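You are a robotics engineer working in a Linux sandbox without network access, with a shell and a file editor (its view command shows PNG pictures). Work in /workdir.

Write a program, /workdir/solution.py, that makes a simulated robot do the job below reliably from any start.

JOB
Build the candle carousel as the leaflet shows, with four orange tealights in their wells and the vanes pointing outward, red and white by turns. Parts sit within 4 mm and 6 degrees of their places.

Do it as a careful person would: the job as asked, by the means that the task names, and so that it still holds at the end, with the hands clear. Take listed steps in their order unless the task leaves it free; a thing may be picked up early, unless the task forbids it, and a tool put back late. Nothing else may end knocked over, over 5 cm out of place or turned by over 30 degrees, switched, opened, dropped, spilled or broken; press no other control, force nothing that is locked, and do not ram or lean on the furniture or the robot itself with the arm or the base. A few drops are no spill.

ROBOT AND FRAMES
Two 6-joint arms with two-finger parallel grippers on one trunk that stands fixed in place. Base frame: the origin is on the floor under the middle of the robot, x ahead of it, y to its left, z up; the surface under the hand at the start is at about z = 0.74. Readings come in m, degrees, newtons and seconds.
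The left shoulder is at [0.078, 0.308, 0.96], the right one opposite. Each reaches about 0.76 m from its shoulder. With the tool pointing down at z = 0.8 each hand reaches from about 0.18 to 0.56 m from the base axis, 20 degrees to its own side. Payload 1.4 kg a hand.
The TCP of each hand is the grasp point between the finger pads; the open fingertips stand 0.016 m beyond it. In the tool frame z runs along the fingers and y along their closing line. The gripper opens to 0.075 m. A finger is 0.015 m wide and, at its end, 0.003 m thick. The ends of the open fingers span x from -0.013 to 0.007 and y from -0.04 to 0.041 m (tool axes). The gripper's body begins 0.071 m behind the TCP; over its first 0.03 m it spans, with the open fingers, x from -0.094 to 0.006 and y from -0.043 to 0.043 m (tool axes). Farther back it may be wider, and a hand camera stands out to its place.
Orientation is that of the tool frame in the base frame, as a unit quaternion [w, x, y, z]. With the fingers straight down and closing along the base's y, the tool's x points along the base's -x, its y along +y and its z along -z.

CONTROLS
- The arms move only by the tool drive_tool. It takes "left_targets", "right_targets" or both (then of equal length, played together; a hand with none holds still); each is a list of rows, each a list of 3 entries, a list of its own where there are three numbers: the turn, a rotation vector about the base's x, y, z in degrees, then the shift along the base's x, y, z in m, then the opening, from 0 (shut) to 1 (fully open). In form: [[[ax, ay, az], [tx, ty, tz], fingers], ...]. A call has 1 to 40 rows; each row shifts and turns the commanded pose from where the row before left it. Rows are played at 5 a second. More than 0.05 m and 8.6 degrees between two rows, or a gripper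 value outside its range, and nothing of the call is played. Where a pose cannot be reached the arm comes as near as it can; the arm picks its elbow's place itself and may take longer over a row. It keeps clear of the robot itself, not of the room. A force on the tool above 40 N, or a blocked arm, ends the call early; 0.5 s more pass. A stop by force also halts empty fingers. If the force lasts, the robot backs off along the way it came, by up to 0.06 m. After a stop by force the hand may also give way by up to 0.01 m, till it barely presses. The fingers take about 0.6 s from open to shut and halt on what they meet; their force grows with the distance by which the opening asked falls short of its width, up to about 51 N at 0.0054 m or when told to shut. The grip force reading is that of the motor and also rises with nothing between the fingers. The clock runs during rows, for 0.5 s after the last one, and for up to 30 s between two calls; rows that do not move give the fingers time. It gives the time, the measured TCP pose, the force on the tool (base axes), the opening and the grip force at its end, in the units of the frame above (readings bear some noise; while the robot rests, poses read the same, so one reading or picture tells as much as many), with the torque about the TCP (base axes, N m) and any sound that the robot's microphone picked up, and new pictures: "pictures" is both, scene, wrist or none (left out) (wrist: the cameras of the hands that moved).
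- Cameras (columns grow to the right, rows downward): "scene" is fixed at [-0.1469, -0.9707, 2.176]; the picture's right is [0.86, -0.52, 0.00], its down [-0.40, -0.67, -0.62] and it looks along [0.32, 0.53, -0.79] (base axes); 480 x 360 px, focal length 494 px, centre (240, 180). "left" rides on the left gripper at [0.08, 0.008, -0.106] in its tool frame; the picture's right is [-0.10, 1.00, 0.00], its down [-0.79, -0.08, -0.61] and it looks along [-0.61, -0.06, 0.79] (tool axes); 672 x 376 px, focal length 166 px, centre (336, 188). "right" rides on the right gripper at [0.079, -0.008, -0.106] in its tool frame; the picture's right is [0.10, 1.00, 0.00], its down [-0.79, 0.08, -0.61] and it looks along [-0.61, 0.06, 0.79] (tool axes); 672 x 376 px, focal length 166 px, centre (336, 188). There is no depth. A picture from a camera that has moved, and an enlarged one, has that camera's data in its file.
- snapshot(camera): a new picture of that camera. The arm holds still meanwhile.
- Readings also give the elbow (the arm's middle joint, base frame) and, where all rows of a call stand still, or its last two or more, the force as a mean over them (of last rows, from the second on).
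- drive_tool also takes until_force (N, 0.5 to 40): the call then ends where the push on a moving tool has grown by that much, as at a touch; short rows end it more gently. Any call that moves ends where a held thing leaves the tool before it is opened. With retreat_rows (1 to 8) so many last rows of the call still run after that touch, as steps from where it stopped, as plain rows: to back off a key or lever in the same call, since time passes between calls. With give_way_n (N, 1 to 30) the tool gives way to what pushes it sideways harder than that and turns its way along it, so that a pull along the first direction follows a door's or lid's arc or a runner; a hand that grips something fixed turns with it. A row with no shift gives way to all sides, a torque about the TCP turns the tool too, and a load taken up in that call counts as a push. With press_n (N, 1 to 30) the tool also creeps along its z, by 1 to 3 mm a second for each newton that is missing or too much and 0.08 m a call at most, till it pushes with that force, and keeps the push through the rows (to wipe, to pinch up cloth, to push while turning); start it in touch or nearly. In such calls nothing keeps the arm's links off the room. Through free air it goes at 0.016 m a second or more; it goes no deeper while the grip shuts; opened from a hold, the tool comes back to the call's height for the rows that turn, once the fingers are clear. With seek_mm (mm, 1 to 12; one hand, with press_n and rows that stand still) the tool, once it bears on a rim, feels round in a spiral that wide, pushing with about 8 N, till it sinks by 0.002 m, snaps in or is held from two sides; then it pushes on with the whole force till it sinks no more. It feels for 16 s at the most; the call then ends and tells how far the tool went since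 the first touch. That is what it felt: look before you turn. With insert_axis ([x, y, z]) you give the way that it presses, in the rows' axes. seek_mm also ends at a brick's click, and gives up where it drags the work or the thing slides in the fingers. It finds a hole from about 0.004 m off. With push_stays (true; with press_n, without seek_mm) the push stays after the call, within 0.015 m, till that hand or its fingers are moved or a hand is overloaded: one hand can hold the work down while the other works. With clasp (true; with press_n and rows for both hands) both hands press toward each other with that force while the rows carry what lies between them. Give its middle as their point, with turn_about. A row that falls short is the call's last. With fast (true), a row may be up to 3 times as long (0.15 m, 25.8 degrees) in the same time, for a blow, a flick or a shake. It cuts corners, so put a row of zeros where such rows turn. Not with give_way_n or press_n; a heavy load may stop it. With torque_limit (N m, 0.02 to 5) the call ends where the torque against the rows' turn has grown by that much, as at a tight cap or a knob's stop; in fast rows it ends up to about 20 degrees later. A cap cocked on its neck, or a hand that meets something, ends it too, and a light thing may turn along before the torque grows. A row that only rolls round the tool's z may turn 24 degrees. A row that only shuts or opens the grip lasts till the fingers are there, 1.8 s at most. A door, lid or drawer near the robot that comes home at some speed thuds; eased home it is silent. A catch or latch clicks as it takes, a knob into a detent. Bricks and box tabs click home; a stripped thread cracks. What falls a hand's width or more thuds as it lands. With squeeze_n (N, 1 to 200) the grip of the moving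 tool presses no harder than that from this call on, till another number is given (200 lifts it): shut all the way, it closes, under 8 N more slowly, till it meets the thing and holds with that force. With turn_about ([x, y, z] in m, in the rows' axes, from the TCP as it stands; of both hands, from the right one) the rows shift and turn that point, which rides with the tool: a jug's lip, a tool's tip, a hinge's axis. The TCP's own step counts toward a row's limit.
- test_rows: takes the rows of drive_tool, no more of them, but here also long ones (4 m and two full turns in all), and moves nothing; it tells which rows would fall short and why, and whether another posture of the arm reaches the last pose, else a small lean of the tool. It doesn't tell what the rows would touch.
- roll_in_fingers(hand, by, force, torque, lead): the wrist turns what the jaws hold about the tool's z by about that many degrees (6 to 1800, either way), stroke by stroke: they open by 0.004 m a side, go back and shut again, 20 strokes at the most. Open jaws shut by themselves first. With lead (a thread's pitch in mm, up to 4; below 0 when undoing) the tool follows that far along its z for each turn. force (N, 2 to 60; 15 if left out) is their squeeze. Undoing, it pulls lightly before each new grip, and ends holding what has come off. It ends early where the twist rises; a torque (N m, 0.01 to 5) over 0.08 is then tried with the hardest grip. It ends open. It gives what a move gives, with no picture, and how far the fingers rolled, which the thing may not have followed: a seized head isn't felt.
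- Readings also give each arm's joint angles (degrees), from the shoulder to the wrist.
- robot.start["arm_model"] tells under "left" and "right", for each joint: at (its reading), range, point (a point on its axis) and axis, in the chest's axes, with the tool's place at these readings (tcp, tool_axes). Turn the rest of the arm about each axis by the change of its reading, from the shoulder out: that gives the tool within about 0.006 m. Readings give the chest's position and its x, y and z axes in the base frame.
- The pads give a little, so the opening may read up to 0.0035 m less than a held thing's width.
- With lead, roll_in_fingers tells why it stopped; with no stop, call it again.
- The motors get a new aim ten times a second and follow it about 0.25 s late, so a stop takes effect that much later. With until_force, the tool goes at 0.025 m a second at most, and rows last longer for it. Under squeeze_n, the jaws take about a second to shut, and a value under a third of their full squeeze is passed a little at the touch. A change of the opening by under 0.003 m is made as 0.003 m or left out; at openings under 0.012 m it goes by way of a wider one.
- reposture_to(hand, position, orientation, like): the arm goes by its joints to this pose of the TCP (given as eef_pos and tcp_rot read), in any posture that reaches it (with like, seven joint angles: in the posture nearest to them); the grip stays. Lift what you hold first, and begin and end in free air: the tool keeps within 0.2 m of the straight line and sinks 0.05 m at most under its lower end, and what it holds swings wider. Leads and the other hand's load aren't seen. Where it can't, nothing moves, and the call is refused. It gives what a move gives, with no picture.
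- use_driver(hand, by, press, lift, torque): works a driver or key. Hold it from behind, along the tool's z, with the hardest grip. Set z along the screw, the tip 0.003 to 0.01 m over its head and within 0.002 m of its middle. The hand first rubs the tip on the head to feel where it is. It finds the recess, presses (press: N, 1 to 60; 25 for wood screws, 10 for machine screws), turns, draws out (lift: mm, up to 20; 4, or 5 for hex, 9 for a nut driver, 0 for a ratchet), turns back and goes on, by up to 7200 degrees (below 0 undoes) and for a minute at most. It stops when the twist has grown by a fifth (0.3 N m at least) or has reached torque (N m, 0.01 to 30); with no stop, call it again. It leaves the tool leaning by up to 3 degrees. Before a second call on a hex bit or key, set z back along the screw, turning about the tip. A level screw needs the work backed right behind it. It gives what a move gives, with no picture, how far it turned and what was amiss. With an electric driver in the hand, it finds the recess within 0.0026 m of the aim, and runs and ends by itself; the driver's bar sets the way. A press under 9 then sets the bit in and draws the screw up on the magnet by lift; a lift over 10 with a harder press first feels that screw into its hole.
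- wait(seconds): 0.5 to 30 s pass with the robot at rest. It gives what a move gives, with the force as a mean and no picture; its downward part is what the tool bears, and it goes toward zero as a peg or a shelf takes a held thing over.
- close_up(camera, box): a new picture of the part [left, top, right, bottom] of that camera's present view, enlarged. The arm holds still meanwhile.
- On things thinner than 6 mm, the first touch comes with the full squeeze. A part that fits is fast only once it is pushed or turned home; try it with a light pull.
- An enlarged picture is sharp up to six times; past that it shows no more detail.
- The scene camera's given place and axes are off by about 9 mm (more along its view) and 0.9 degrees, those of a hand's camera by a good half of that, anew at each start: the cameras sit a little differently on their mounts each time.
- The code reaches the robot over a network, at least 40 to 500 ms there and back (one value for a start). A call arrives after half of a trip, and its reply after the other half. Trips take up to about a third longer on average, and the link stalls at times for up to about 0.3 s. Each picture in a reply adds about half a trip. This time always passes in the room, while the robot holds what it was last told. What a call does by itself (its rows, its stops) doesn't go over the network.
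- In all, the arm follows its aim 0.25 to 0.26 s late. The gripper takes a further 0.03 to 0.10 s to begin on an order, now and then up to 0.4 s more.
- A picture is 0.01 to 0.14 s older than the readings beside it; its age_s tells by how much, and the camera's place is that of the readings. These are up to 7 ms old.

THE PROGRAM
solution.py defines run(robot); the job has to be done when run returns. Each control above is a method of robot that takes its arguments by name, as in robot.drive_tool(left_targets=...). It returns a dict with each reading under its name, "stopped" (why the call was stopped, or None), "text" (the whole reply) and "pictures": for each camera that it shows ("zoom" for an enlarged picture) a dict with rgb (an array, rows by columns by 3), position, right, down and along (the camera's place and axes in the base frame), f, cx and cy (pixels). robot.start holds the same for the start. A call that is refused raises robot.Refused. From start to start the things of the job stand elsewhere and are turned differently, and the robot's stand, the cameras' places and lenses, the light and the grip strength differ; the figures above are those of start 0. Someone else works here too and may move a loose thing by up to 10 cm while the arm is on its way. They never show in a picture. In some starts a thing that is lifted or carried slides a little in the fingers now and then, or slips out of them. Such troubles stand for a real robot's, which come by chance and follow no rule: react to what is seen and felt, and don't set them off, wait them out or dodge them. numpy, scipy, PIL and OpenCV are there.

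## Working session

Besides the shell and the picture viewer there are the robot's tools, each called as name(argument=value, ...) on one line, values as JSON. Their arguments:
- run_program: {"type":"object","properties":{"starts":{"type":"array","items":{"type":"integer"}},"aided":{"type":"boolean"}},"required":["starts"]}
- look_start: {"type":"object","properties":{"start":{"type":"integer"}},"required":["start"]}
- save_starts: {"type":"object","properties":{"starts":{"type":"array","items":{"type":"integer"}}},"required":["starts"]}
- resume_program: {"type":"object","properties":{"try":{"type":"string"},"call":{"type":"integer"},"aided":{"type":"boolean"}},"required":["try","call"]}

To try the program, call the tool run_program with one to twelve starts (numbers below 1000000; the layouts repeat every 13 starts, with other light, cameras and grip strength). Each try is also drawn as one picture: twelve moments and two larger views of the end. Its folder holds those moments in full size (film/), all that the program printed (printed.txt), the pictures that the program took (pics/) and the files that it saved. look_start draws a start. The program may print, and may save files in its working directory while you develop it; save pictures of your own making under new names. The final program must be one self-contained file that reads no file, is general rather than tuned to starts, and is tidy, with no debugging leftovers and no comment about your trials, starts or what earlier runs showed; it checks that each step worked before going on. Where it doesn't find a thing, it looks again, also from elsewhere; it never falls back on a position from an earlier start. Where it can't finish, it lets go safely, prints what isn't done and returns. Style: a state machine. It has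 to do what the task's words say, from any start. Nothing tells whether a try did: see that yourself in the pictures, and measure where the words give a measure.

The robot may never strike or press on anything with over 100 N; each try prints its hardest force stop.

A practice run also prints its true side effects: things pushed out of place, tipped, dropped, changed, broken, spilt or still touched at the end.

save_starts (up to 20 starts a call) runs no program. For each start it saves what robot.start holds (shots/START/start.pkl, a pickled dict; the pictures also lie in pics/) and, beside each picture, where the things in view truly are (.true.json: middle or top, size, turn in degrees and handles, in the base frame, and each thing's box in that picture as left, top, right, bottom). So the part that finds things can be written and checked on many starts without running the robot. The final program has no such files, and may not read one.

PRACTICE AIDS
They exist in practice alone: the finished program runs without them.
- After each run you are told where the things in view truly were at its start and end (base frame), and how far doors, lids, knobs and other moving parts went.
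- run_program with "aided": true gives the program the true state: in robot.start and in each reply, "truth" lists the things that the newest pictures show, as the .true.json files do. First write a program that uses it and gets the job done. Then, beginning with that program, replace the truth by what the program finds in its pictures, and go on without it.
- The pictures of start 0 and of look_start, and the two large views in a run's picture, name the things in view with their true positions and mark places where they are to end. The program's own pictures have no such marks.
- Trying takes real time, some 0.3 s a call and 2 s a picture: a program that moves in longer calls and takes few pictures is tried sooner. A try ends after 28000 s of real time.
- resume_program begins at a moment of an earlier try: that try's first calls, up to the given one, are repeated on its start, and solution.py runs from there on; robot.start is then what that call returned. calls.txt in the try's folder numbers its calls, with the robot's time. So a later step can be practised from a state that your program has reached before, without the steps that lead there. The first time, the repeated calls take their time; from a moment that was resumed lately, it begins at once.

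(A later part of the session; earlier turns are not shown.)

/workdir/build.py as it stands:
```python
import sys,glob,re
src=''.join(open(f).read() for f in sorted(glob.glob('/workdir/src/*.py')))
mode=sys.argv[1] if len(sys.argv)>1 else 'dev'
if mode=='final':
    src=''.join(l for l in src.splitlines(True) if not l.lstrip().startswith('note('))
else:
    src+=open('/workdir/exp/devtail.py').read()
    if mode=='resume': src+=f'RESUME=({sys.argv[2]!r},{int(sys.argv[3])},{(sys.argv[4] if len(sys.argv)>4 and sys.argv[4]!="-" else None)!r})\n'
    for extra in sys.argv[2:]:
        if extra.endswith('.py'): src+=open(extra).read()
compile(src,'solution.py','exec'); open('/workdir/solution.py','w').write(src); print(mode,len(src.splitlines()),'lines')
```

```bash
cd /workdir && ls && wc -l src/*.py && cat src/j_job.py
```

```text
build.py
dev.py
exp
nt.sh
pics
py
rp.py
runs
shots
solution.py
src
start0
tmp
tools_montage.py
   186 src/a_geom.py
   156 src/b_shapes.py
   239 src/c_sight.py
    73 src/d_grips.py
   150 src/d_parts.py
   115 src/e_belief.py
   252 src/f_arm.py
   200 src/g_scene.py
   404 src/h_plan.py
   347 src/i_skills.py
   269 src/j_job.py
  2391 total


# ---------------------------------------------------------------- the job, as a state machine

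def seats_of(scene):
    """All places, in the leaflet's order of steps."""
    base, spindle, hub = (scene.of_kind(kind)[0] for kind in (BASE, SPINDLE, HUB))
    return [[Seat(TEALIGHT, base, well, 0, 6.2, 0.6, 3) for well in WELLS],
            [Seat(SPINDLE, base, (0, 0, 0), 0, 20, 1.0, 0.5)],
            [Seat(TREE, spindle, (0, 0, 150), 0, 130, 1.3, 1.5)],
            [Seat(HUB, spindle, (0, 0, 150), -30, 17, 1.0, 0.5)],
            [Seat(VANES[k % 2], hub, SOCKET_RADIUS * heading(a), -13.5, 13.5, 0.7, turn=a) for k, a in enumerate(SOCKETS)],
            [Seat(FINIAL, hub, (0, 0, 0), -10, 10, 0.9)]]


class Job(Hands):
    """Each state is a method that gives the next state, or None at the end."""

    MOST_SETBACKS, MOST_IN_A_ROW = 60, 14

    def __init__(self, robot):
        super().__init__(robot)
        self.steps, self.hub = seats_of(self.scene), self.scene.of_kind(HUB)[0]
        self.uncalibrated = list(self.scene.arms)
        self.arm = self.part = self.seats = self.seat = self.spin = self.turn = self.trouble = None
        self.shunned, self.last_seen = {thing: [] for thing in self.scene.things}, {}
        self.setbacks = self.in_a_row = self.with_this_grip = self.turns = self.reviews = 0

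    def run(self, state):
        while state:
            note('state', self, state)
            try:
                state = state()
            except (Setback, self.robot.Refused) as trouble:
                note('setback', trouble)
                self.trouble, self.setbacks, self.in_a_row = trouble, self.setbacks + 1, self.in_a_row + 1
                hopeless = self.setbacks > self.MOST_SETBACKS or self.in_a_row > self.MOST_IN_A_ROW
                state = self.finish if hopeless else self.recover

    def open_seats(self, kind=None):
        """The empty places of the first step that isn't done."""
        for step in self.steps:
            if not all(seat.part for seat in step):
                return [seat for seat in step if not seat.part and kind in (None, seat.kind)]
        return []

    def spots(self, thing):
        """Squares of the table in which to look for a thing, the likeliest first: middle, half size, off the boards too."""
        board, base = self.scene.board_of(thing.kind), self.scene.base.middle
        if thing.kind is LEAFLET:
            yield from [(base + (0.2, 0, 0), 0.18, False)] * 2
            return
        if thing in self.last_seen:
            yield from [(self.last_seen[thing], half, True) for half in (0.13, 0.07, 0.17)]
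        side = -1 if thing.kind in VANES + (VANE_BOARD,) else 1
        for x, y, half in [(0, 0, 0.17)] + [(x, y, 0.11) for x in (-0.11, 0.11) for y in (-0.08, 0.08)] + [(0, 0, 0.17)]:
            yield (board.middle if board.known else base + (0.02, 0.27 * side, 0)) + (x, y, 0), half, self.scene.surveyed
        if thing.kind not in FLAT:
            yield from [(np.array([x, base[1] + y * side, TABLE]), 0.12, True) for y in (0, 0.22, 0.44, -0.22, -0.44) for x in (0.35, 0.57)]

    def search(self, thing):
        ways = {}
        for point, half, anywhere in self.spots(thing):
            if not thing.known:
                with contextlib.suppress(Setback):
                    ways.setdefault(half, []).append(self.search_spot(point, half, ways.get(half, [])[-1:], anywhere))

    def lose(self, thing):
        thing.attach(None)
        thing.known, self.last_seen[thing] = False, np.array([*thing.middle[:2], TABLE])

    def get_bearings(self):
        """Finds the base, and learns on it how each arm and its camera truly stand."""
        scene, arm = self.scene, self.uncalibrated[0]
        for each in sorted(scene.arms, key=lambda a: -a.sign * a.T[1, 3]):
            self.park(each)
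        lookout = (0.33, (0.25, 0.15, 0.33)[self.in_a_row % 3] * arm.sign, 1.06)
        self.travel(arm, arm.solve(pose(frame(-EZ, -EX) @ rot(-EY * 15 * RAD), lookout))[0])
        arm.cast = arm.view(self.robot.snapshot(camera=arm.side)['pictures'][arm.side]).table_cast(WORK_AREA[130:300, 80:170])
        view = arm.look([(x, y * arm.sign, TABLE) for x in (0.33, 0.62) for y in (-0.2, 0.3)], 0)
        if scene.base.known:
            scene.sight_base(arm, view)
        else:
            scene.scan(arm, view, [BASE])
        if not scene.base.known:
            raise Setback('the base is not found')
        self.calibrate(arm)
        self.uncalibrated.pop(0)
        return self.get_bearings if self.uncalibrated else self.survey

    def survey(self):
        scene = self.scene
        for thing in sorted(scene.things, key=lambda t: t.kind is LEAFLET):
            self.search(thing)
        note('missing', [t.kind.name for t in scene.things if not t.known])
        note('things', scene)
        scene.surveyed = True
        return self.choose

    def options(self, seats, loose):
        """Ways to go on, the best first: hand-overs, a limit to the cost, a turn of the hub, seats and a part.
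        The wells are filled from the far side, as the hand leans over the near ones."""
        shoulder = self.nearer_arm(loose[0].middle).shoulder
        seats = sorted(seats, key=lambda seat: -np.linalg.norm(seat.mouth - shoulder))
        turnable = seats[0].kind in VANES and len(seats) < 6 and self.turns < 5
        turns = sorted(range(-150, 181, 30), key=abs) if turnable else [0]
        for depth, limit in ((0, 1.8), (0, np.inf), (1, np.inf), (2, np.inf)):
            for turn, seat, part in itertools.product(turns, seats, loose):
                if part.kind is seat.kind:
                    yield depth, limit + 0.5 * (turn == 0), turn * RAD, seat, part

    def choose(self):
        """Settles on the next part and its seat."""
        scene, seats = self.scene, self.open_seats()
        if not seats:
            return self.review
        needed = [t for t in scene.loose() if t.kind in [seat.kind for seat in seats]]
        for thing in needed:
            self.search(thing)
        loose = sorted((t for t in needed if t.known), key=lambda t: (len(self.shunned[t]), t.middle[0]))
        if not loose:
            self.in_a_row += 4
            raise Setback(f'the {needed[0].kind.name} is not found')
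        planners = {part: Planner(scene, part, self.shunned[part]) for part in loose}
        for depth, limit, turn, seat, part in self.options(seats, loose):
            with self.hub.supposed_turned(turn):
                plan = planners[part].toward([seat]).pick((depth,))
            if plan and plan[0] < limit:
                note('plan', part.kind.name, depth, round(plan[0], 2), round(turn / RAD), plan[1].side)
                self.part, self.seats, self.turn = part, [seat], turn
                return self.turn_rotor if turn else self.locate
        self.part, self.seats = loose[self.in_a_row % len(loose)], None
        return self.locate

    def turn_rotor(self):
        self.turns += 1
        self.turn_hub(self.hub, self.turn)
        return self.choose

    def locate(self):
        """Takes a close look at the part and at what lies round it."""
        part, arm = self.part, self.nearer_arm(self.part.middle)
        self.park(self.scene.other(arm))
        if not self.inspect(arm, part):
            self.lose(part)
            raise Setback(f'the {part.kind.name} is not where it was')
        note('things', self.scene, part)
        known = [t for t in self.scene.loose() if t.known]
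        self.look_round(arm, part)
        for thing in known:
            if not thing.known:
                note('gone', thing.kind.name)
                self.lose(thing)
                self.search(thing)
        return self.pick

    def pick(self):
        part = self.part
        planner = Planner(self.scene, part, self.shunned[part])
        for self.seats in filter(None, (self.seats, self.open_seats(part.kind))):
            plan = planner.toward(self.seats).pick()
            if plan:
                break
        else:
            raise Setback(f'no grip is found for the {part.kind.name}')
        _, self.arm, grip = plan
        self.shunned[part].append(grip.source.G)
        self.with_this_grip = 0
        self.park(self.scene.other(self.arm))
        self.pick_up(self.arm, part, grip)
        return self.carry

    def carry(self):
        """Goes to the seat if the grip will do for that; else passes the part to the other hand."""
        arm, part = self.arm, self.part
        square = arm.grip.askew and abs(part.local[1, 1]) > 0.99
        held = Grip(inv(part.local), min(arm.grip.width, arm.width + 0.003), good=arm.grip.good or square)
        planner = Planner(self.scene, part)
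        for seats in (self.seats, self.open_seats(part.kind)):
            cost, j = planner.toward(seats).fittings(arm, [held], 2.5).best(0) if held.good else (np.inf, None)
            if cost < np.inf:
                self.seat, self.spin = planner.places[j]
                return self.fit
        meeting = planner.hand_over(arm, held, 1) or planner.hand_over(arm, held, 2)
        if not meeting:
            return self.put_aside
        self.pass_on(arm, *meeting[1:])
        self.arm, self.with_this_grip = self.scene.other(arm), self.with_this_grip + 0.5
        return self.carry if self.with_this_grip < 4 else self.put_aside

    def put_aside(self):
        """Lays the part down, so as to take it up in a better way."""
        self.lay_down(self.arm)
        raise Setback(f'the {self.part.kind.name} had to be laid down')

    def fit(self):
        self.line_up(self.arm, self.seat, self.spin)
        self.insert(self.arm, self.seat, self.spin)
        self.let_go(self.arm, self.seat.host)
        return self.check

    def check(self):
        part, seat = self.part, self.seat
        seat.part = part.seat = None
        if not self.confirm(seat, part):
            part.attach(None)
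            raise Setback(f'the {part.kind.name} does not sit in its place')
        seat.part, part.seat = part, seat
        self.in_a_row = self.turns = 0
        return self.review if self.reviews and not self.open_seats() else self.choose

    def review(self):
        """Looks the whole carousel over; what is not clearly in its place gets a closer check."""
        scene, ways = self.scene, []
        self.reviews += 1
        unsure = [seat for step in self.steps for seat in step if seat.kind is not SPINDLE]
        middle = (self.hub.middle + scene.base.middle) / 2
        for arm, elevation in zip(scene.arms * 2, (55, 55, 30, 30)):
            if unsure:
                self.park(scene.other(arm))
                self.face(arm, middle, 0.25, from_above(elevation, ways, 40), [seat.part.sight() for seat in unsure])
                view = arm.look(np.vstack([seat.part.corners for seat in unsure] + [self.hub.corners]), 0.015)
                ways.append(unit(middle - view.eye))
                scene.measure(arm, view, scene.base, scene.base.shape)
                self.sight_host(arm, view, self.hub)
                unsure = [s for s in unsure if not (scene.track(arm, view, s.part, doubt(1, 2)) and self.sits(s, s.part))]
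        note('unsure', [s.kind.name for s in unsure])
        if unsure and self.reviews < 4:
            self.seat, self.part = unsure[0], unsure[0].part
            return self.check
        return self.finish

    def recover(self):
        """After a setback: finds out what the hands have, draws them clear, and takes the job up again."""
        scene, part = self.scene, self.part
        for arm in scene.arms:
            arm.relax()
        holder = next((arm for arm in scene.arms if arm.held), None)
        if holder and (not holder.grip.fits(holder.width) or (isinstance(self.trouble, Vanished) and holder.width < 0.003)):
            holder.held = None
            self.lose(part)
            holder.fingers(holder.grip.loose)
        for arm in scene.arms:
            if not arm.held and self.room(arm).slack(arm.q, arm.width) < 0.004:
                with contextlib.suppress(Setback):
                    arm.glide(backed(arm.T, STANDOFF), 0.008)
        if holder and holder.held:
            self.arm, self.with_this_grip = holder, self.with_this_grip + 1
            if self.seat and self.seat.kind is part.kind and self.off_axis(self.seat, part) < 0.02:
                rise = self.seat.depth + HOVER - self.height_over(self.seat, part)
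                holder.glide(shifted(holder.T, np.clip(rise, 0.002, 0.16) * self.seat.T[:3, 2]), 0.006)
            return self.carry if self.with_this_grip < 4 else self.put_aside
        if self.uncalibrated or not scene.surveyed:
            return self.get_bearings if self.uncalibrated else self.survey
        return self.choose

    def finish(self):
        """Lays down what is still held, takes the hands away, and tells what isn't done."""
        for arm in sorted(self.scene.arms, key=lambda arm: not arm.held):
            for step in [self.lay_down] * bool(arm.held) + [self.park]:
                with contextlib.suppress(Setback, self.robot.Refused):
                    step(arm)
        missing = [seat.kind.name for step in self.steps for seat in step if not seat.part]
        print(f'Not in place: {", ".join(missing)} ({self.trouble}).' if missing else 'The carousel is built.')


def run(robot):
    job = Job(robot)
    job.run(job.get_bearings)
```

```bash
cd /workdir && cat src/i_skills.py
```

```text
# ---------------------------------------------------------------- what the hands can do

def tolerances(shift, turn, R=np.eye(3)):
    """Weights for an error in pose, from how much of it (mm, degrees) can be borne along the axes of R."""
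    return np.linalg.inv(np.sqrt(doubt(shift, turn))) @ np.kron(np.eye(2), R.T)


def about(point, origin, covariance):
    """A covariance that is given at a point, restated at a frame's origin."""
    return carry(origin - point) @ covariance @ carry(origin - point).T


class Hands:
    """The skills of both arms."""

    def __init__(self, robot):
        self.robot, self.scene = robot, Scene(robot)

    def room(self, arm):
        other = self.scene.other(arm)
        return Room(self.scene, arm, (other.q, other.width))

    def travel(self, arm, q):
        if np.isnan(q).any():
            raise Setback(f'the {arm.side} arm cannot reach')
        if np.abs(q - arm.q).max() > 1 * RAD:
            arm.move(self.room(arm).route(q, arm.width, arm.load), 0.03 if arm.held else 0.04)

    def park(self, arm):
        q = arm.solve(home_pose(arm))[0]
        if np.abs(q - arm.q).max() > 8 * RAD:
            self.travel(arm, q)

    def face(self, arm, point, distance, rate, sights):
        self.travel(arm, vantage(self.scene, arm, point, distance, rate, sights))

    def nearer_arm(self, point):
        return min(self.scene.arms, key=lambda arm: np.linalg.norm(point - arm.shoulder))

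    def sight_fingers(self, arm, width):
        """Measures where the fingers are in their camera's view."""
        arm.fingers(width)
        shape = jaws_shape(arm.width / MM)
        tips = apply(arm.T, [(x, y * arm.width / 2, z) for y in (1, -1) for x, z in ((6e-3, FINGERTIP), (6e-3, -0.03))])
        return self.scene.measure(arm, arm.look(tips, 0.02), arm, shape, 0.6)

    def calibrate(self, arm):
        """Looks at the base in very different postures, and at the fingers, to learn the arm's flaws."""
        scene, postures, sighted, widths = self.scene, [arm.q], 0, [0.03, 0.05, 0.075]

        def novelty(ways, q):
            unlike = np.linalg.norm((q[:, None] - np.array(postures)) * (1, 1, 1, 1, 1.2, 0.6), axis=2).min(1)
            return from_above(55)(ways, q) - 3 * np.minimum(unlike, 0.6 + 0.15 * sighted)

        for _ in range(12):
            self.face(arm, scene.base.middle, 0.26, novelty, [scene.base.sight()])
            postures.append(arm.q)
            sighted += scene.sight_base(arm, scene.look(arm, scene.base, scene.base.corners))
            if widths and self.sight_fingers(arm, widths[-1]):
                widths.pop()
            if sighted >= 6 and not widths:
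                break
        if sighted < 4 or len(widths) > 2:
            raise Setback(f'the {arm.side} camera does not make out the base or the fingers')

    def search_spot(self, point, half, ways=(), anywhere=False):
        """Searches a square of the table for all that is missing, from another side than the ways; gives its own."""
        scene, arm = self.scene, self.nearer_arm(point)
        zone = np.array([(point[0] + x, point[1] + y, TABLE + 0.03) for x in (-half, 0, half) for y in (-half, 0, half)])
        self.park(scene.other(arm))
        self.face(arm, zone[4], 0.08 + 1.6 * half, from_above(62, ways, 35), [(zone, None)])
        view = arm.look(zone, 0.01)
        for thing in scene.of_kind(*FLAT):
            if thing.known:
                scene.measure(arm, view, thing, thing.shape, 0.65)
        scene.scan(arm, view, anywhere=anywhere)
        return unit(zone[4] - view.eye)

    def inspect(self, arm, thing):
        """Looks at a loose thing from near by and from two sides; tells whether it is there."""
        scene, views = self.scene, []
        for _ in range(4):
            ways = [unit(thing.middle - view.eye) for view in views]
            self.face(arm, thing.middle, 0.14 + 0.7 * thing.shape.radius, from_above(52, ways), [thing.sight()])
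            view = scene.look(arm, thing, thing.corners, 0.02)
            guesses = [thing.T] + scene.guesses(view, thing, apply(thing.T, thing.kind.heart))
            mark, T = max((scene.judge(thing, T, [view] + (views[-2:] + [view]) * bool(views)) for T in guesses), key=lambda m: m[0])
            note('inspect', thing.kind.name, round(mark, 2))
            if mark < 0.7 * thing.kind.mark:
                return False
            T = thing.kind.nearest(T, thing.T)
            thing.reset(T, None, doubt(2, 3) if views else scene.first_doubt(thing.kind, view, T))
            views.append(view)
            if scene.measure(arm, view, thing, thing.shape) and len(views) > 1 and mark > thing.kind.mark - 0.02 * len(views):
                return True
        return False

    def look_round(self, arm, part):
        """Makes sure of the loose things near a part; those that have gone are no longer known."""
        scene = self.scene
        near = [t for t in scene.loose() if t.known and t is not part and np.linalg.norm(t.middle - part.middle) < 0.13]
        view = arm.look(np.vstack([t.corners for t in near])) if near else None
        for thing in near:
            points, _ = thing.sight()
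            if view.inside(view.project(points)[0]).all() and hidden_share(scene, arm, arm.T, np.zeros((0, 3)), points, thing) < 0.25:
                thing.known = scene.track(arm, view, thing, doubt(3, 6))

    def reach_in(self, arm, part, grip, opening, guide, slack):
        """Brings the open fingers to a grip on the part, with the camera on the guide: the part or what bears it."""
        arm.fingers(opening)
        self.travel(arm, arm.solve(backed(part.T @ grip.G, STANDOFF))[0])
        for distance in (0.014, 0):
            if not self.scene.track(arm, self.scene.look(arm, guide, guide.corners), guide, slack):
                raise Setback(f'the {guide.kind.name} is not where it was')
            arm.glide(backed(part.T @ grip.G, distance), 0.008)
        for _ in range(6):
            if not arm.nudge(arm.T[:3, 3], gap(arm.T, part.T @ grip.G), tolerances((1.2, 1.5, 1), 4, arm.T[:3, :3])):
                break

    def take(self, arm, part, grip):
        """Shuts the fingers on the part."""
        self.reach_in(arm, part, grip, grip.wide, part, doubt(2, 3))
        note('grasp', arm, part, grip)
        arm.fingers(0, part.kind.squeeze)
        note('width', round(arm.width / MM, 1), round(grip.width / MM, 1))
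        if not grip.fits(arm.width):
            arm.fingers(grip.wide)
            part.loosen(doubt(4, 8))
            raise Setback(f'the fingers missed the {part.kind.name}')

    def own(self, arm, part, grip):
        """From now on the part rides in the hand, centred and squared by the pads."""
        part.attach(arm)
        pinch = apply(part.local @ grip.G, (0, 0, FINGERTIP - 0.004))
        across = EY * np.sign(grip.G[1, 1]) if grip.askew and arm.width < 0.0095 else grip.G[:3, 1]
        local = turn_about(pinch, swing(part.local[:3, :3] @ across, EY)) @ part.local
        local = shifted(local, -pinch[1] * EY)
        covariance = doubt(2, 10) if grip.askew else doubt((1.2, 0.4, 1.2), (1.2, 3, 1.2))
        part.reset(local, arm, about(pinch, local[:3, 3], covariance))
        arm.held, arm.grip = part, grip

    def feel_held(self, arm):
        if not arm.grip.fits(arm.width):
            raise Setback(f'the {arm.held.kind.name} is no longer in the grip')

    def sight_held(self, arm, view, holder, tries=20):
        """Measures the part in the holder's hand, which may have slid in the fingers; more tries search farther."""
        part = holder.held
        slide = doubt(3, 15) if holder.grip.askew else doubt((4, 0.6, 4), (3, 10, 3))
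        return self.scene.track(arm, view, part, about(FINGERTIP * EZ, part.local[:3, 3], slide * tries / 20), tries)

    def check_held(self, arm):
        """After a move: the part is still in the hand, and where. If need be, the other camera comes to look."""
        scene, part, helper = self.scene, arm.held, self.scene.other(arm)
        self.feel_held(arm)
        part.loosen(about(FINGERTIP * EZ, part.local[:3, 3], doubt((0.4, 0.1, 0.4), (0.3, 0.8, 0.3))))
        view = scene.look(arm, part, part.corners, 0.012)
        if self.sight_held(arm, view, arm) or self.sight_held(arm, view, arm, 80):
            return
        self.face(helper, part.middle, 0.18, from_above(30, [unit(part.middle - view.eye)]), [part.sight()])
        if not self.sight_held(helper, scene.look(helper, part, part.corners, 0.03), arm, 120):
            raise Vanished(f'the {part.kind.name} does not show in the hand')

    def pick_up(self, arm, part, grip):
        self.take(arm, part, grip)
        self.own(arm, part, grip)
        arm.glide(shifted(arm.T, STANDOFF * EZ), 0.006)
        self.check_held(arm)

    def pass_on(self, giver, grip, meeting):
        """Hands the held part to the other arm."""
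        taker, part = self.scene.other(giver), giver.held
        self.park(taker)
        self.travel(giver, giver.solve(meeting)[0])
        self.check_held(giver)
        self.take(taker, part, grip)
        giver.fingers(giver.grip.loose)
        self.own(taker, part, grip)
        giver.held = None
        giver.glide(backed(giver.T, STANDOFF), 0.008)
        self.park(giver)
        self.check_held(taker)

    def sight_host(self, arm, view, host):
        if host in self.scene.of_kind(*PLAY):
            return self.scene.track(arm, view, host, PLAY[host.kind])
        return self.scene.measure(arm, view, host, host.shape)

    def watch(self, arm, holder, seat):
        """One picture of the held part at its seat; tells whether both were made out."""
        scene, part, host = self.scene, holder.held, seat.host
        near = [p for p in part.corners if np.linalg.norm(p - seat.mouth) < 0.13]
        view = scene.look(arm, host, [*near, *(seat.mouth + 0.035 * np.vstack([np.eye(3), -np.eye(3)]))])
        found = self.sight_host(arm, view, host)
        if self.sight_held(arm, view, holder) and found:
            return True
        if host.kind is BASE and not found:
            scene.sight_base(arm, scene.look(arm, host, host.corners, 0.08))
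        return False

    def steer(self, arm, seat, spin, height, weights):
        """One step that takes the held part toward that height over its seated pose; tells whether one was needed.
        Through the mouth it goes on the slant that the shoulder gives alone, which leaves the other joints exact."""
        part, (_, points, axes) = arm.held, arm.chain.links(arm.q)
        tip, slant = apply(part.T, seat.tip), cross(axes[1], seat.mouth - points[1])
        shear = np.eye(6)
        shear[:2, 2] = -slant[:2] / slant[2] * (height > seat.depth - 0.005)
        T = shifted(seat.raised(height) @ spin, (EZ - shear[:3, 2]) * (height - seat.depth + 0.0005))
        step = carry(tip - part.T[:3, 3]) @ gap(part.T, T)
        note('steer', round((height - seat.depth) / MM), shear @ step / np.repeat([MM, RAD], 3))
        return arm.nudge(tip, step, weights @ shear)

    def line_up(self, arm, seat, spin):
        """Brings the part's tip to just over the mouth of its seat. One camera alone is unsure of depth,
        so the other arm's camera watches from the side."""
        part, helper = arm.held, self.scene.other(arm)
        self.park(helper)
        self.travel(arm, arm.solve(seat.raised(seat.depth + HOVER) @ spin @ inv(part.local))[0])
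        self.check_held(arm)
        self.watch(arm, arm, seat)
        weights = tolerances((seat.leeway, seat.leeway, 2), (1.5, 1.5, 2 if part.kind in VANES else 30))
        ways, seen, height = [unit(seat.mouth - arm.camera.T[:3, 3])], False, 0.006
        for _ in range(10):
            if not seen:
                sights = [thing.sight(seat.mouth) for thing in (part, seat.host)]
                self.face(helper, seat.mouth + 0.008 * EZ, 0.15, from_above(30, ways[:1], 75, ways[1:]), sights)
                ways.append(unit(seat.mouth - helper.camera.T[:3, 3]))
            seen = self.watch(helper, arm, seat)
            self.watch(arm, arm, seat)
            if self.off_axis(seat, part) > 0.025:
                raise Setback(f'the place for the {part.kind.name} is not where it was')
            steps = 0
            while seen and steps < 9 and self.steer(arm, seat, spin, seat.depth + height, weights):
                steps += 1
            if steps:
                arm.relax()
            elif seen and height < 0.006:
                return
            height = 0.004 if seen else height
        raise Setback(f'the {part.kind.name} cannot be lined up with its place')

    def height_over(self, seat, part):
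        return (apply(inv(seat.T) @ part.T, seat.tip) - seat.tip)[2]

    def off_axis(self, seat, part):
        return np.linalg.norm(apply(inv(seat.T) @ part.T, seat.tip)[:2])

    def lower(self, arm, seat, spin):
        """Lowers the lined-up part into its seat, till it is home or goes no farther."""
        part, stalls = arm.held, 0
        note('enter', arm, part, seat)
        while stalls < 4 and self.height_over(seat, part) > seat.fall + 0.0005:
            height = self.height_over(seat, part)
            inside = seat.depth - height
            goal = max(min(height - 0.8 * min(inside, 0.025), seat.depth) - 0.003, seat.fall - 0.0015)
            leeway = max(seat.leeway, 1.2 * (inside > 0.002))
            self.steer(arm, seat, spin, goal, tolerances((leeway, leeway, 0.7), (2, 2, 3 if part.kind in VANES else 30)))
            self.feel_held(arm)
            stalls += self.height_over(seat, part) > 0.7 * height + 0.3 * goal
        note('pushed', arm, part, seat)
        arm.relax()

    def insert(self, arm, seat, spin):
        """Lowers the part until the cameras show it home."""
        part = arm.held
        for _ in range(3):
            self.lower(arm, seat, spin)
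            if seat.host.kind in PLAY:
                seat.host.loosen(PLAY[seat.host.kind] / 4)
            for eye in (self.scene.other(arm), arm):
                self.watch(eye, arm, seat)
            note('pushed', arm, part, seat)
            height = self.height_over(seat, part)
            if height < min(seat.fall + 0.0018, seat.depth - 0.0015):
                return
            if height > seat.depth - 0.0015:
                break
        raise Setback(f'the {part.kind.name} does not go in')

    def let_go(self, arm, host=None):
        part, arm.held = arm.held, None
        part.attach(host)
        arm.fingers(arm.grip.loose)
        arm.glide(backed(arm.T, STANDOFF), 0.008)
        part.loosen(doubt(1.5, 3))

    def lay_down(self, arm):
        self.park(self.scene.other(arm))
        T = resting_place(self.scene, arm)
        self.travel(arm, arm.solve(shifted(T, STANDOFF * EZ))[0])
        arm.glide(T, 0.005)
        self.let_go(arm)

    def sits(self, seat, part):
        """Whether the part is believed to be in its seat, within the play that it has there."""
        shift = np.linalg.norm(apply(part.T, seat.tip) - apply(seat.T, seat.tip))
        turn = part.kind.turn_between(part.T, seat.T) if part.kind in VANES else angle(part.T[:3, 2], seat.T[:3, 2])
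        note('seated', part, seat, (shift / MM, turn / RAD))
        return shift < (0.0035 if part.kind is TREE else 0.0028) and turn < 5.5 * RAD

    def confirm(self, seat, part):
        """Looks whether a part sits in its seat: first from where the hands are, then from other sides."""
        scene, ways = self.scene, []
        for attempt in range(3):
            seen = 0
            for arm in scene.arms:
                if attempt:
                    rate = from_above(40, ways[-1:], 60, ways[:-1])
                    self.face(arm, part.middle, 0.13 + 0.7 * part.shape.radius, rate, [part.sight(), seat.host.sight(seat.mouth)])
                view = scene.look(arm, part, [*part.corners, *(seat.mouth + 0.04 * np.vstack([np.eye(3), -np.eye(3)]))])
                ways.append(unit(part.middle - view.eye))
                self.sight_host(arm, view, seat.host)
                seen += scene.track(arm, view, part, doubt(2, 5))
            if seen and self.sits(seat, part):
                return True
        return False

    def sight_rotor(self, arm, hub):
        """Finds how the hub is turned: roughly from its vanes, then from its sockets."""
        scene, vanes = self.scene, [t for t in self.scene.of_kind(*VANES) if t.seat]
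        rim = np.array([hub.T[:3, 3] + 0.105 * heading(a) for a in np.arange(12) * math.pi / 6])
        self.face(arm, hub.T[:3, 3], 0.19, from_above(55), [(rim, None), hub.sight()])
        view, masks = arm.look(rim), [(jaws(a.width).pieces + PALM.pieces[:2], a.T) for a in scene.arms]

        def agreement(spin):
            with hub.supposed_turned(spin):
                return sum(likeness(view, vane.kind, vane.T, masks) for vane in vanes) - 0.03 * abs(spin)

        spin = max(np.arange(-180, 180, 4) * RAD, key=agreement)
        note('rotor', round(spin / RAD), round(agreement(spin), 2), len(vanes))
        hub.local = hub.local @ pose(rot(EZ * spin))
        hub.loosen(PLAY[HUB])
        if not self.sight_host(arm, view, hub):
            raise Setback('the hub is not made out')

    def turn_hub(self, hub, turn):
        """Straddles a seated vane with open fingers and swings the hub round by it, as far as the arm can."""
        arm, vane, grip, reach = fork_for(self.scene, hub, turn)
        note('fork', arm.side, round(turn / RAD), round(reach / RAD))
        self.park(self.scene.other(arm))
        self.reach_in(arm, vane, grip, grip.loose, hub, PLAY[HUB])
        arm.move(list(arm.solve(swept(vane.T @ grip.G, hub, reach)[1][1:])[0]), 0.008)
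        hub.local = hub.local @ pose(rot(EZ * (reach - np.sign(reach) * 5 * RAD)))
        arm.glide(backed(arm.T, STANDOFF), 0.006)
        self.sight_rotor(arm, hub)
```

```bash
cd /workdir && cat src/h_plan.py
```

```text
# ---------------------------------------------------------------- keeping clear

TRANSIT, BULK = 0.012, 0.006
TRUNK = [block((-300, -400, 500), (110, 400, 925)), block((-150, -110, 900), (90, 110, 1500))]
UNSURVEYED = block((100, -900, 700), (900, 900, 915), 30)
YONDER = [block((-50, -600, 0), (500, -115, 70), 20), block((-500, 600, 0), (500, 800, 700), 30),
          block((180, -250, 0), (500, 300, 300), 20)]


class Room:
    """What an arm has to keep clear of. partner gives the other arm's joints and opening, if it counts.
    A load is a shape with its pose in the tool frame."""

    def __init__(self, scene, arm, partner=None, skip=None):
        self.arm, self.balls = arm, np.zeros((0, 3))
        things = [t for t in scene.things if t.known and t is not skip and t is not arm.held]
        if not partner:
            things = [t for t in things if t is not scene.other(arm).held]
        solids = [(t.shape, t.T, BULK * (t.kind is LEAFLET)) for t in things] + [(s, np.eye(4), BULK) for s in TRUNK]
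        if not scene.surveyed:
            solids.append((UNSURVEYED, np.eye(4), BULK))
        if partner:
            T, self.balls = scene.other(arm).balls(partner[0])
            solids += [(jaws(partner[1]), T, 0.001), (PALM, T, BULK)]
        self.sure = len(solids)
        leaflet, board = scene.of_kind(LEAFLET)[0], scene.of_kind(VANE_BOARD)[0]
        for zone, beside in zip(YONDER, (board, scene.base, None if leaflet.known else scene.base)):
            if beside and beside.known:
                solids.append((zone, pose(None, [*beside.T[:2, 3], TABLE]), 0))
        self.solids, self.inverses = solids, [inv(T) for _, T, _ in solids]
        self.middles = np.array([apply(T, shape.middle) for shape, T, _ in solids])
        self.radii = np.array([shape.radius + extra for shape, _, extra in solids])

    def near(self, points, reach, count):
        far = np.linalg.norm(self.middles[:count, None] - points, axis=2).min(1)
        return np.flatnonzero(far < self.radii[:count] + reach)

    def slack(self, q, width, load=None, enough=0.025):
        """How far the arm is from touching anything; bulky parts are to stay a little farther off."""
        T, balls = self.arm.balls(q)
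        least = min(enough, (balls[:, 2] - Arm.RADII).min() - TABLE - BULK)
        bodies = [(jaws(width), T, 0), (PALM, T, BULK)] + ([(load[0], T @ load[1], 0)] if load else [])
        for shape, B, extra in bodies:
            least = min(least, apply(B, shape.corners)[:, 2].min() - TABLE - extra)
            for others, radii in ((self.balls, Arm.RADII[:len(self.balls)]), (balls[:7], Arm.RADII[:7])):
                least = min(least, shape.distance(apply(inv(B), others), least + BULK, radii) - BULK)
            for i in self.near(apply(B, shape.middle), shape.radius + least + extra, None if extra else self.sure):
                other, O, more = self.solids[i]
                least = min(least, clearance(shape, B, other, O, least + extra + more) - extra - more)
        for i in self.near(balls, Arm.RADII.max() + least + BULK, None):
            least = min(least, self.solids[i][0].distance(apply(self.inverses[i], balls), least + BULK, Arm.RADII) - BULK)
        apart = np.linalg.norm(balls[:, None] - self.balls, axis=2) - Arm.RADII[:, None] - Arm.RADII[:len(self.balls)]
        return min(least, apart.min(initial=1) - 2 * BULK)

    def free_line(self, A, B, width, margins, load=None):
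        """Whether the tool can go straight from A to B; margins gives the slack needed at both ends (mm)."""
        step = gap(A, B)
        shares = np.linspace(0, 1, int(np.linalg.norm(step[:3]) / 0.012) + 2)
        q, room = self.arm.solve(np.array([nudged(A, s * step) for s in shares]))
        needs = np.interp(shares, (0, 1), margins) * MM
        return room.min() > 1.5 * RAD and all(self.slack(p, width, load, need + 1e-4) >= need for p, need in zip(q, needs))

    def waypoints(self, A, B):
        """Joint angles of poses by which the tool might get from A to B."""
        vias = [shifted(T, h * EZ) for T in (A, B) for h in (0.02, 0.05, 0.1, 0.16)] + [home_pose(self.arm)]
        vias += [backed(T, d) for T in (A, B) for d in (0.03, 0.07)]
        vias += [shifted(T, d * heading(k * math.pi / 3)) for T in (A, B) for d in (0.04, 0.1) for k in range(6)]
        middle = (A[:3, 3] + B[:3, 3]) / 2
        places = middle * (1, 1, 0) + RANDOM.uniform((-0.17, -0.15, 0.9), (0.05, 0.15, 1.13), (50, 3))
        q, room = self.arm.solve(np.concatenate([vias, poses(hand_turns(self.arm, middle, 50), places)]))
        return q[room > 2 * RAD]

    def route(self, goal, width, load=None):
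        """A free way to the joint angles goal, as the corners of a path; a narrow one only if no wide one is found."""
        arm = self.arm
        ends = [(arm.pose_at(q), self.slack(q, width, load)) for q in (arm.q, goal)]

        def spread(A, B):
            step = gap(A, B)
            return np.linalg.norm(step[:3]) + 0.15 * np.linalg.norm(step[3:])

        def spare(q, margin):
            T = arm.pose_at(q)
            slack = self.slack(q, width, load)
            return slack if slack >= min(margin, *(s - 0.001 + 12 * margin * spread(E, T) for E, s in ends)) else None

        def passable(a, b, margin):
            marks = [arm.pose_at(q) for q in np.linspace(a, b, 5)]
            length, s = sum(map(spread, marks, marks[1:])) + 1e-6, 0.0
            while s < 1:
                slack = spare(b + s * (a - b), margin)
                if slack is None:
                    return False
                s += max(0.005, slack - 0.004) / length
            return True

        for margin in (TRANSIT, 0.007, 0.004, 0.002):
            nodes = np.vstack([arm.q, goal, self.waypoints(ends[0][0], ends[1][0])])
            usable = functools.lru_cache(maxsize=None)(lambda i: i == 1 or spare(nodes[i], margin) is not None)
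            path = shortest_way(nodes, lambda i, j: usable(j) and passable(nodes[i], nodes[j], margin))
            if path:
                return path
        raise Setback(f'no free way for the {arm.side} arm')


def shortest_way(nodes, linked, tries=400):
    """The postures on the shortest way from the first of the nodes to the second, or None."""
    far = np.linalg.norm((nodes[:, None] - nodes) * (1, 1, 0.8, 0.5, 0.5, 0.3), axis=2) + 0.05
    ways, queue = {0: []}, [(far[0, j] + far[j, 1], far[0, j], j, 0) for j in range(1, len(nodes))]
    heapq.heapify(queue)
    while queue and tries and 1 not in ways:
        _, cost, i, before = heapq.heappop(queue)
        if i not in ways:
            tries -= 1
            if linked(before, i):
                ways[i] = ways[before] + [nodes[i]]
                for j in set(range(len(nodes))) - set(ways):
                    heapq.heappush(queue, (cost + far[i, j] + far[j, 1], cost + far[i, j], j, i))
    return ways.get(1)


def home_pose(arm):
    return pose(frame(-EZ, -heading(0.25 * arm.sign)) @ rot(-EY * 10 * RAD), (0.27, 0.36 * arm.sign, 1.03))


def hand_turns(arm, point, count, low=(-15, -45, -100), high=(95, 45, 100)):
    """Random orientations of the tool near a point: leaning outward, leaning aside and rolled, in degrees."""
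    angles = RANDOM.uniform(low, high, (count, 3)) * (-RAD, RAD, RAD)
    return frame(-EZ, (arm.shoulder - point) * (1, 1, 0)) @ Rotation.from_euler('YXZ', angles).as_matrix()


def strain(q, room):
    """How awkward postures are: near the joints' ends, stretched out, across the trunk or with the wrist bent aside."""
    cost = np.exp(-room / (7 * RAD)) * 2 + ((q[..., 4] - math.pi / 2) / (55 * RAD)) ** 2 + (q[..., 5] / (150 * RAD)) ** 2
    cost += (np.maximum(70 * RAD - q[..., 2], 0) / (35 * RAD)) ** 2 + (np.maximum(q[..., 0] - 40 * RAD, 0) / (25 * RAD)) ** 2
    return np.where(room > 4.5 * RAD, cost, np.inf)


# ---------------------------------------------------------------- where to look from

def vantage(scene, arm, point, distance, rate, sights, tries=30):
    """Joint angles from which the arm's camera sees the point. rate(ways, q) gives the cost of lines of sight;
    each sight is some points that are to show, and the thing to which they belong."""
    count, other = 4000, scene.other(arm)
    R, lens = hand_turns(arm, point, count), arm.lens(np.eye(4))
    ways = np.einsum('nij,nj->ni', R, lens.rays(RANDOM.uniform((0.27, 0.14), (0.73, 0.4), (count, 2)) * lens.size))
    farther = RANDOM.uniform(1, 1.4, count)
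    T = poses(R, point - ways * distance * farther[:, None] - R @ lens.eye)
    q, room = arm.solve(T)
    uv = lens.project((np.vstack([points[:12] for points, _ in sights]) - T[:, None, :3, 3]) @ R)[0]
    cost = np.nan_to_num(rate(ways, q) + 0.2 * np.linalg.norm(q - arm.q, axis=1)) + 0.3 * strain(q, room) + 0.6 * farther
    cost += 3 * (1 - lens.inside(uv, 5).mean(1)) + np.where(T[:, 2, 3] > TABLE + 0.1, 0, np.inf)
    space, found = Room(scene, arm, (other.q, other.width)), []
    for i in np.argsort(cost)[:600]:
        if cost[i] == np.inf or len(found) == tries or (found and cost[i] > min(found)[0]):
            break
        if space.slack(q[i], arm.width, arm.load, 0.016) > 0.015:
            found.append((cost[i] + 3 * max(hidden_share(scene, arm, T[i], space.balls, *sight) for sight in sights), i))
    if not found:
        raise Setback(f'the {arm.side} arm finds no place to look from')
    return q[min(found)[1]]


def hidden_share(scene, arm, T, balls, X, thing):
    """How many of the points X of a thing would be hidden by others with the tool at T."""
    eye = arm.lens(T).eye
    rays = unit(X - eye)
    along = np.clip(rays @ (balls - eye).T, 0, np.linalg.norm(X - eye, axis=1)[:, None])
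    hidden = (np.linalg.norm(eye + along[..., None] * rays[:, None] - balls, axis=2) < Arm.RADII).any(1)
    for shape, B in scene.blockers(thing, arm) + [(jaws(arm.width), T)]:
        hidden |= shape.hides(apply(inv(B), X), apply(inv(B), eye))
    return hidden.sum() / max(len(X), 1)


def from_above(elevation, others=(), apart=50, tried=()):
    """Rates lines of sight: they are to look down by about that many degrees, to differ from the others
    by the angle apart, and a little from those that were tried."""
    def rate(ways, q):
        cost = ((np.arcsin(-ways[:, 2]) / RAD - elevation) / 25) ** 2
        for other, least in [(way, apart) for way in others] + [(way, 30) for way in tried]:
            cost += 4 * (1 - np.minimum(np.arccos(np.abs(ways @ other).clip(0, 1)) / (least * RAD), 1)) ** 2
        return cost
    return rate


# ---------------------------------------------------------------- how to get a part to its seat

STANDOFF, HOVER = 0.035, 0.022
SPINS = np.array([pose(rot(EZ * a * RAD)) for a in range(0, 360, 10)])


class Seat:
    """A place on a host. The part's tip (a height on its axis) goes in at the mouth by depth, if it is aimed to within
    leeway; it is let go when it has no more than fall to go. All are given in mm."""

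    def __init__(self, kind, host, mouth, tip, depth, leeway, fall=0.0, turn=0.0):
        self.kind, self.host, self.part = kind, host, None
        self.tip, self.depth, self.leeway, self.fall = tip * MM * EZ, depth * MM, leeway, fall * MM
        self.local = pose(rot(EZ * turn), np.array(mouth) * MM - self.tip - self.depth * EZ)

    @property
    def T(self):
        return self.host.T @ self.local

    @property
    def mouth(self):
        return apply(self.T, self.tip + self.depth * EZ)

    def raised(self, height):
        return self.T @ pose(None, height * EZ)


def spins_of(kind):
    return SPINS[:1] if kind in VANES else SPINS


class Choices:
    """For each of some grips, the best of some poses of the part at which an arm can hold it, worked out when asked.
    clear(grip, j, T) tells whether pose number j, with the tool at T, is free."""

    def __init__(self, arm, grips, places, rise, clear, ease=0.0):
        self.grips, self.clear, self.found = grips, clear, {}
        self.tools = places @ np.array([g.G for g in grips])[:, None]
        self.costs = np.maximum(*(strain(q, room + ease) for q, room in map(arm.solve, (self.tools, shifted(self.tools, rise * EZ)))))
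        self.costs += np.array([g.cost for g in grips])[:, None]
        self.least = self.costs.min(1)

    def best(self, i):
        """The cost and the number of the pose for grip i; the cost is infinite if there is none."""
        if i not in self.found:
            order = [j for j in np.argsort(self.costs[i])[:24] if self.costs[i, j] < np.inf]
            free = ((self.costs[i, j], j) for j in order if self.clear(self.grips[i], j, self.tools[i, j]))
            self.found[i] = next(free, (np.inf, None))
        return self.found[i]

    def possible(self, count):
        """The numbers of the best grips that will do."""
        order = [i for i in np.argsort(self.least) if self.least[i] < np.inf]
        return list(itertools.islice((i for i in order if self.best(i)[0] < np.inf), count))


class Planner:
    """Finds the grips, and hand-overs if need be, by which one part gets to one of some seats."""

    def __init__(self, scene, part, shunned=()):
        self.scene, self.part, self.shunned = scene, part, shunned
        self.grips, self.spins = grips_of(part.kind), spins_of(part.kind)
        self.rooms = {arm: Room(scene, arm, skip=part) for arm in scene.arms}
        self.starts = {arm: self.pickings(arm) for arm in scene.arms}
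        self.places = self.endings = None

    def toward(self, seats):
        self.places = [(seat, spin) for seat in seats for spin in self.spins]
        self.endings = {arm: self.fittings(arm, self.grips) for arm in self.scene.arms}
        return self

    def fittings(self, arm, grips, ease=0):
        """The ways to fit the part; ease cuts the margins, for a grip that has turned out a little unlike its plan."""
        room, margins = Room(self.scene, arm, skip=self.part), (1 - ease, 1.5 - ease)

        def clear(grip, j, T):
            seat = self.places[j][0]
            hover = shifted(T, (seat.depth + HOVER) * seat.T[:3, 2])
            return (room.free_line(T, hover, grip.width + 0.004, margins)
                    and room.free_line(T, backed(T, STANDOFF), grip.loose, margins))

        choices = Choices(arm, grips, np.array([seat.raised(0.7 * seat.fall) @ spin for seat, spin in self.places]),
                          self.places[0][0].depth + HOVER, clear, ease * RAD)
        choices.least[[not grip.good for grip in grips]] = np.inf
        return choices

    def pickings(self, arm):
        room = self.rooms[arm]

        def clear(grip, j, T):
            return (room.free_line(T, backed(T, STANDOFF), grip.wide, (1, 5))
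                    and room.free_line(T, shifted(T, STANDOFF * EZ), grip.width, (1, 3)))

        choices = Choices(arm, self.grips, self.part.T @ self.spins, STANDOFF, clear)
        for G in self.shunned:
            alike = np.array([np.linalg.norm(gap(G, grip.G) / np.repeat([0.01, 0.35], 3)) < 1 for grip in self.grips])
            choices.least += 1.5 * alike
            choices.costs += 1.5 * alike[:, None]
        return choices

    def meeting(self, giver, held, grips):
        """The best way to pass the part from the grip held into one of the other arm's grips:
        (cost, the grip, the giver's tool pose), or None."""
        taker, count = self.scene.other(giver), 400
        grips = [g.turned(a * RAD) for g in grips for a in (range(0, 360, 20) if len(self.spins) > 1 else [0]) if not g.askew]
        grips = [g for g in grips if hands_apart(held, g)]
        if not grips:
            return None
        places = RANDOM.uniform((0.3, -0.17, 0.86), (0.45, 0.17, 1.06), (count, 3))
        A = poses(hand_turns(giver, places.mean(0), count, (-10, -50, -110), (100, 50, 110)), places)
        B = (A @ inv(held.G))[:, None] @ np.array([g.G for g in grips])
        qa, room = giver.solve(A)
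        qb, other_room = taker.solve(B)
        cost = (strain(qa, room) + 2 * (places[:, 2] - 0.86))[:, None] + strain(qb, other_room) + [g.cost for g in grips]
        for i, j in zip(*np.unravel_index(np.argsort(cost, None)[:60], cost.shape)):
            if cost[i, j] == np.inf:
                break
            grip = grips[j]
            if (self.rooms[giver].slack(qa[i], held.wide, (self.part.shape, inv(held.G))) > TRANSIT
                    and Room(self.scene, taker, (qa[i], held.width), self.part).free_line(
                        B[i, j], backed(B[i, j], STANDOFF), grip.wide, (1, 4))
                    and Room(self.scene, giver, (qb[i, j], grip.width), self.part).free_line(
                        A[i], backed(A[i], STANDOFF), held.loose, (0, 2))):
                return cost[i, j], grip, A[i]
        return None

    def hand_over(self, giver, held, depth):
        """A meeting from which the part can be fitted after depth hand-overs in all, or None."""
        taker = self.scene.other(giver)
        if depth == 1:
            return self.meeting(giver, held, [self.grips[i] for i in self.endings[taker].possible(14)])
        grips = list(self.grips)
        for _ in range(6):
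            first = self.meeting(giver, held, grips)
            if not first:
                break
            second = self.hand_over(taker, first[1], 1)
            if second:
                return first[0] + second[0], *first[1:]
            grips = [g for g in grips if np.abs(gap(g.G, first[1].source.G) / np.repeat([0.012, 0.4], 3)).max() > 1]
        return None

    def pick(self, depths=(0, 1, 2)):
        """The cost, the arm and the grip with which to take the part up, or None."""
        for depth in depths:
            options = []
            for arm, picks in self.starts.items():
                ends = self.endings[arm]
                if depth:
                    order = picks.possible(6 // depth)
                else:
                    order = [i for i in np.argsort(picks.least + ends.least) if picks.least[i] + ends.least[i] < np.inf]
                for i in order:
                    if not depth and options and picks.least[i] + ends.least[i] > min(o[0] for o in options):
                        break
                    cost, j = picks.best(i)
                    if cost < np.inf:
                        grip = self.grips[i].turned(j * 10 * RAD)
                        rest = self.hand_over(arm, grip, depth) if depth else ends.best(i)
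                        options += [(cost + rest[0], arm, grip)] if rest and rest[0] < np.inf else []
            if options:
                return min(options, key=lambda o: o[0])
        return None


def hands_apart(held, grip):
    """Whether a hand can come and take the grip while another has the grip held."""
    if grip.G[:3, 2] @ held.G[:3, 2] > 0.5:
        return False
    return (clearance(jaws(held.loose), held.G, jaws(grip.wide), grip.G, 0.004) > 0.003
            and clearance(PALM, held.G, PALM, grip.G, 0.016) > 0.015)


def swept(T, hub, turn):
    """The poses through which T passes as it is turned with the hub."""
    steps = np.linspace(0, turn, int(abs(turn) / (5 * RAD)) + 2)
    return steps, np.array([turn_about(hub.T[:3, 3], hub.T[:3, 2] * a) @ T for a in steps])


def fork_for(scene, hub, turn):
    """The arm, the seated vane and the grip with which the hub can be swung farthest toward the turn, and how far."""
    options = []
    for arm, vane, grip in itertools.product(scene.arms, scene.of_kind(*VANES), grips_of(RED_VANE)):
        if vane.seat and grip.good:
            steps, tools = swept(vane.T @ grip.G, hub, turn)
            costs = np.maximum.accumulate(strain(*arm.solve(tools)))
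            costs += grip.cost + 2.5 * np.abs(steps - turn)
            k = np.argmin(costs)
            if costs[k] < np.inf and abs(steps[k]) > 15 * RAD:
                options.append((costs[k], arm, vane, grip, steps[k]))
    for _, arm, vane, grip, reach in sorted(options, key=lambda option: option[0])[:150]:
        free = True
        for step in (0, reach, reach / 2):
            with hub.supposed_turned(step):
                T = vane.T @ grip.G
                free = free and Room(scene, arm, skip=vane).free_line(T, backed(T, STANDOFF), grip.loose, (2, 3))
        if free:
            return arm, vane, grip, reach
    raise Setback('no way is found to turn the hub')


def resting_place(scene, arm):
    """The tool's pose for laying the held part down on a free spot, as low and as upright as may be."""
    part, count, base = arm.held, 4000, scene.base.middle
    places = RANDOM.uniform((0.32, base[1] - 0.33, 0), (0.48, base[1] + 0.33, 0), (count, 3))
    T = poses(hand_turns(arm, places.mean(0), count, (-15, -60, -120), (80, 60, 120)), places)
    upward = (T @ part.local)[:, 2]
    lowest = (upward[:, :3] @ part.shape.corners.T).min(1)
    T[:, 2, 3] = TABLE + RANDOM.choice((0.003, 0.012), count) - lowest - upward[:, 3]
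    cost = strain(*arm.solve(T)) + 100 * (T[:, 2, 3] + upward[:, 3] + upward[:, :3] @ part.shape.middle)
    cost += 8 * np.arccos(upward[:, 2].clip(-1, 1)) * (part.kind in (TEALIGHT, TREE, HUB, *VANES))
    room = Room(scene, arm)
    for i in np.argsort(cost)[:1500]:
        if (cost[i] < np.inf and room.free_line(T[i], shifted(T[i], STANDOFF * EZ), arm.grip.wide, (2, 12), arm.load)
                and room.free_line(T[i], backed(T[i], STANDOFF), arm.grip.wide, (2, 4))):
            return T[i]
    raise Setback(f'no free spot is found for the {part.kind.name}')
```

```bash
cd /workdir && ./py build.py resume 019_start2 681 choose && ls runs | tail -5
```

```text
resume 2499 lines
016_start2
017_start2
018_start2
019_start2
020_start2
```

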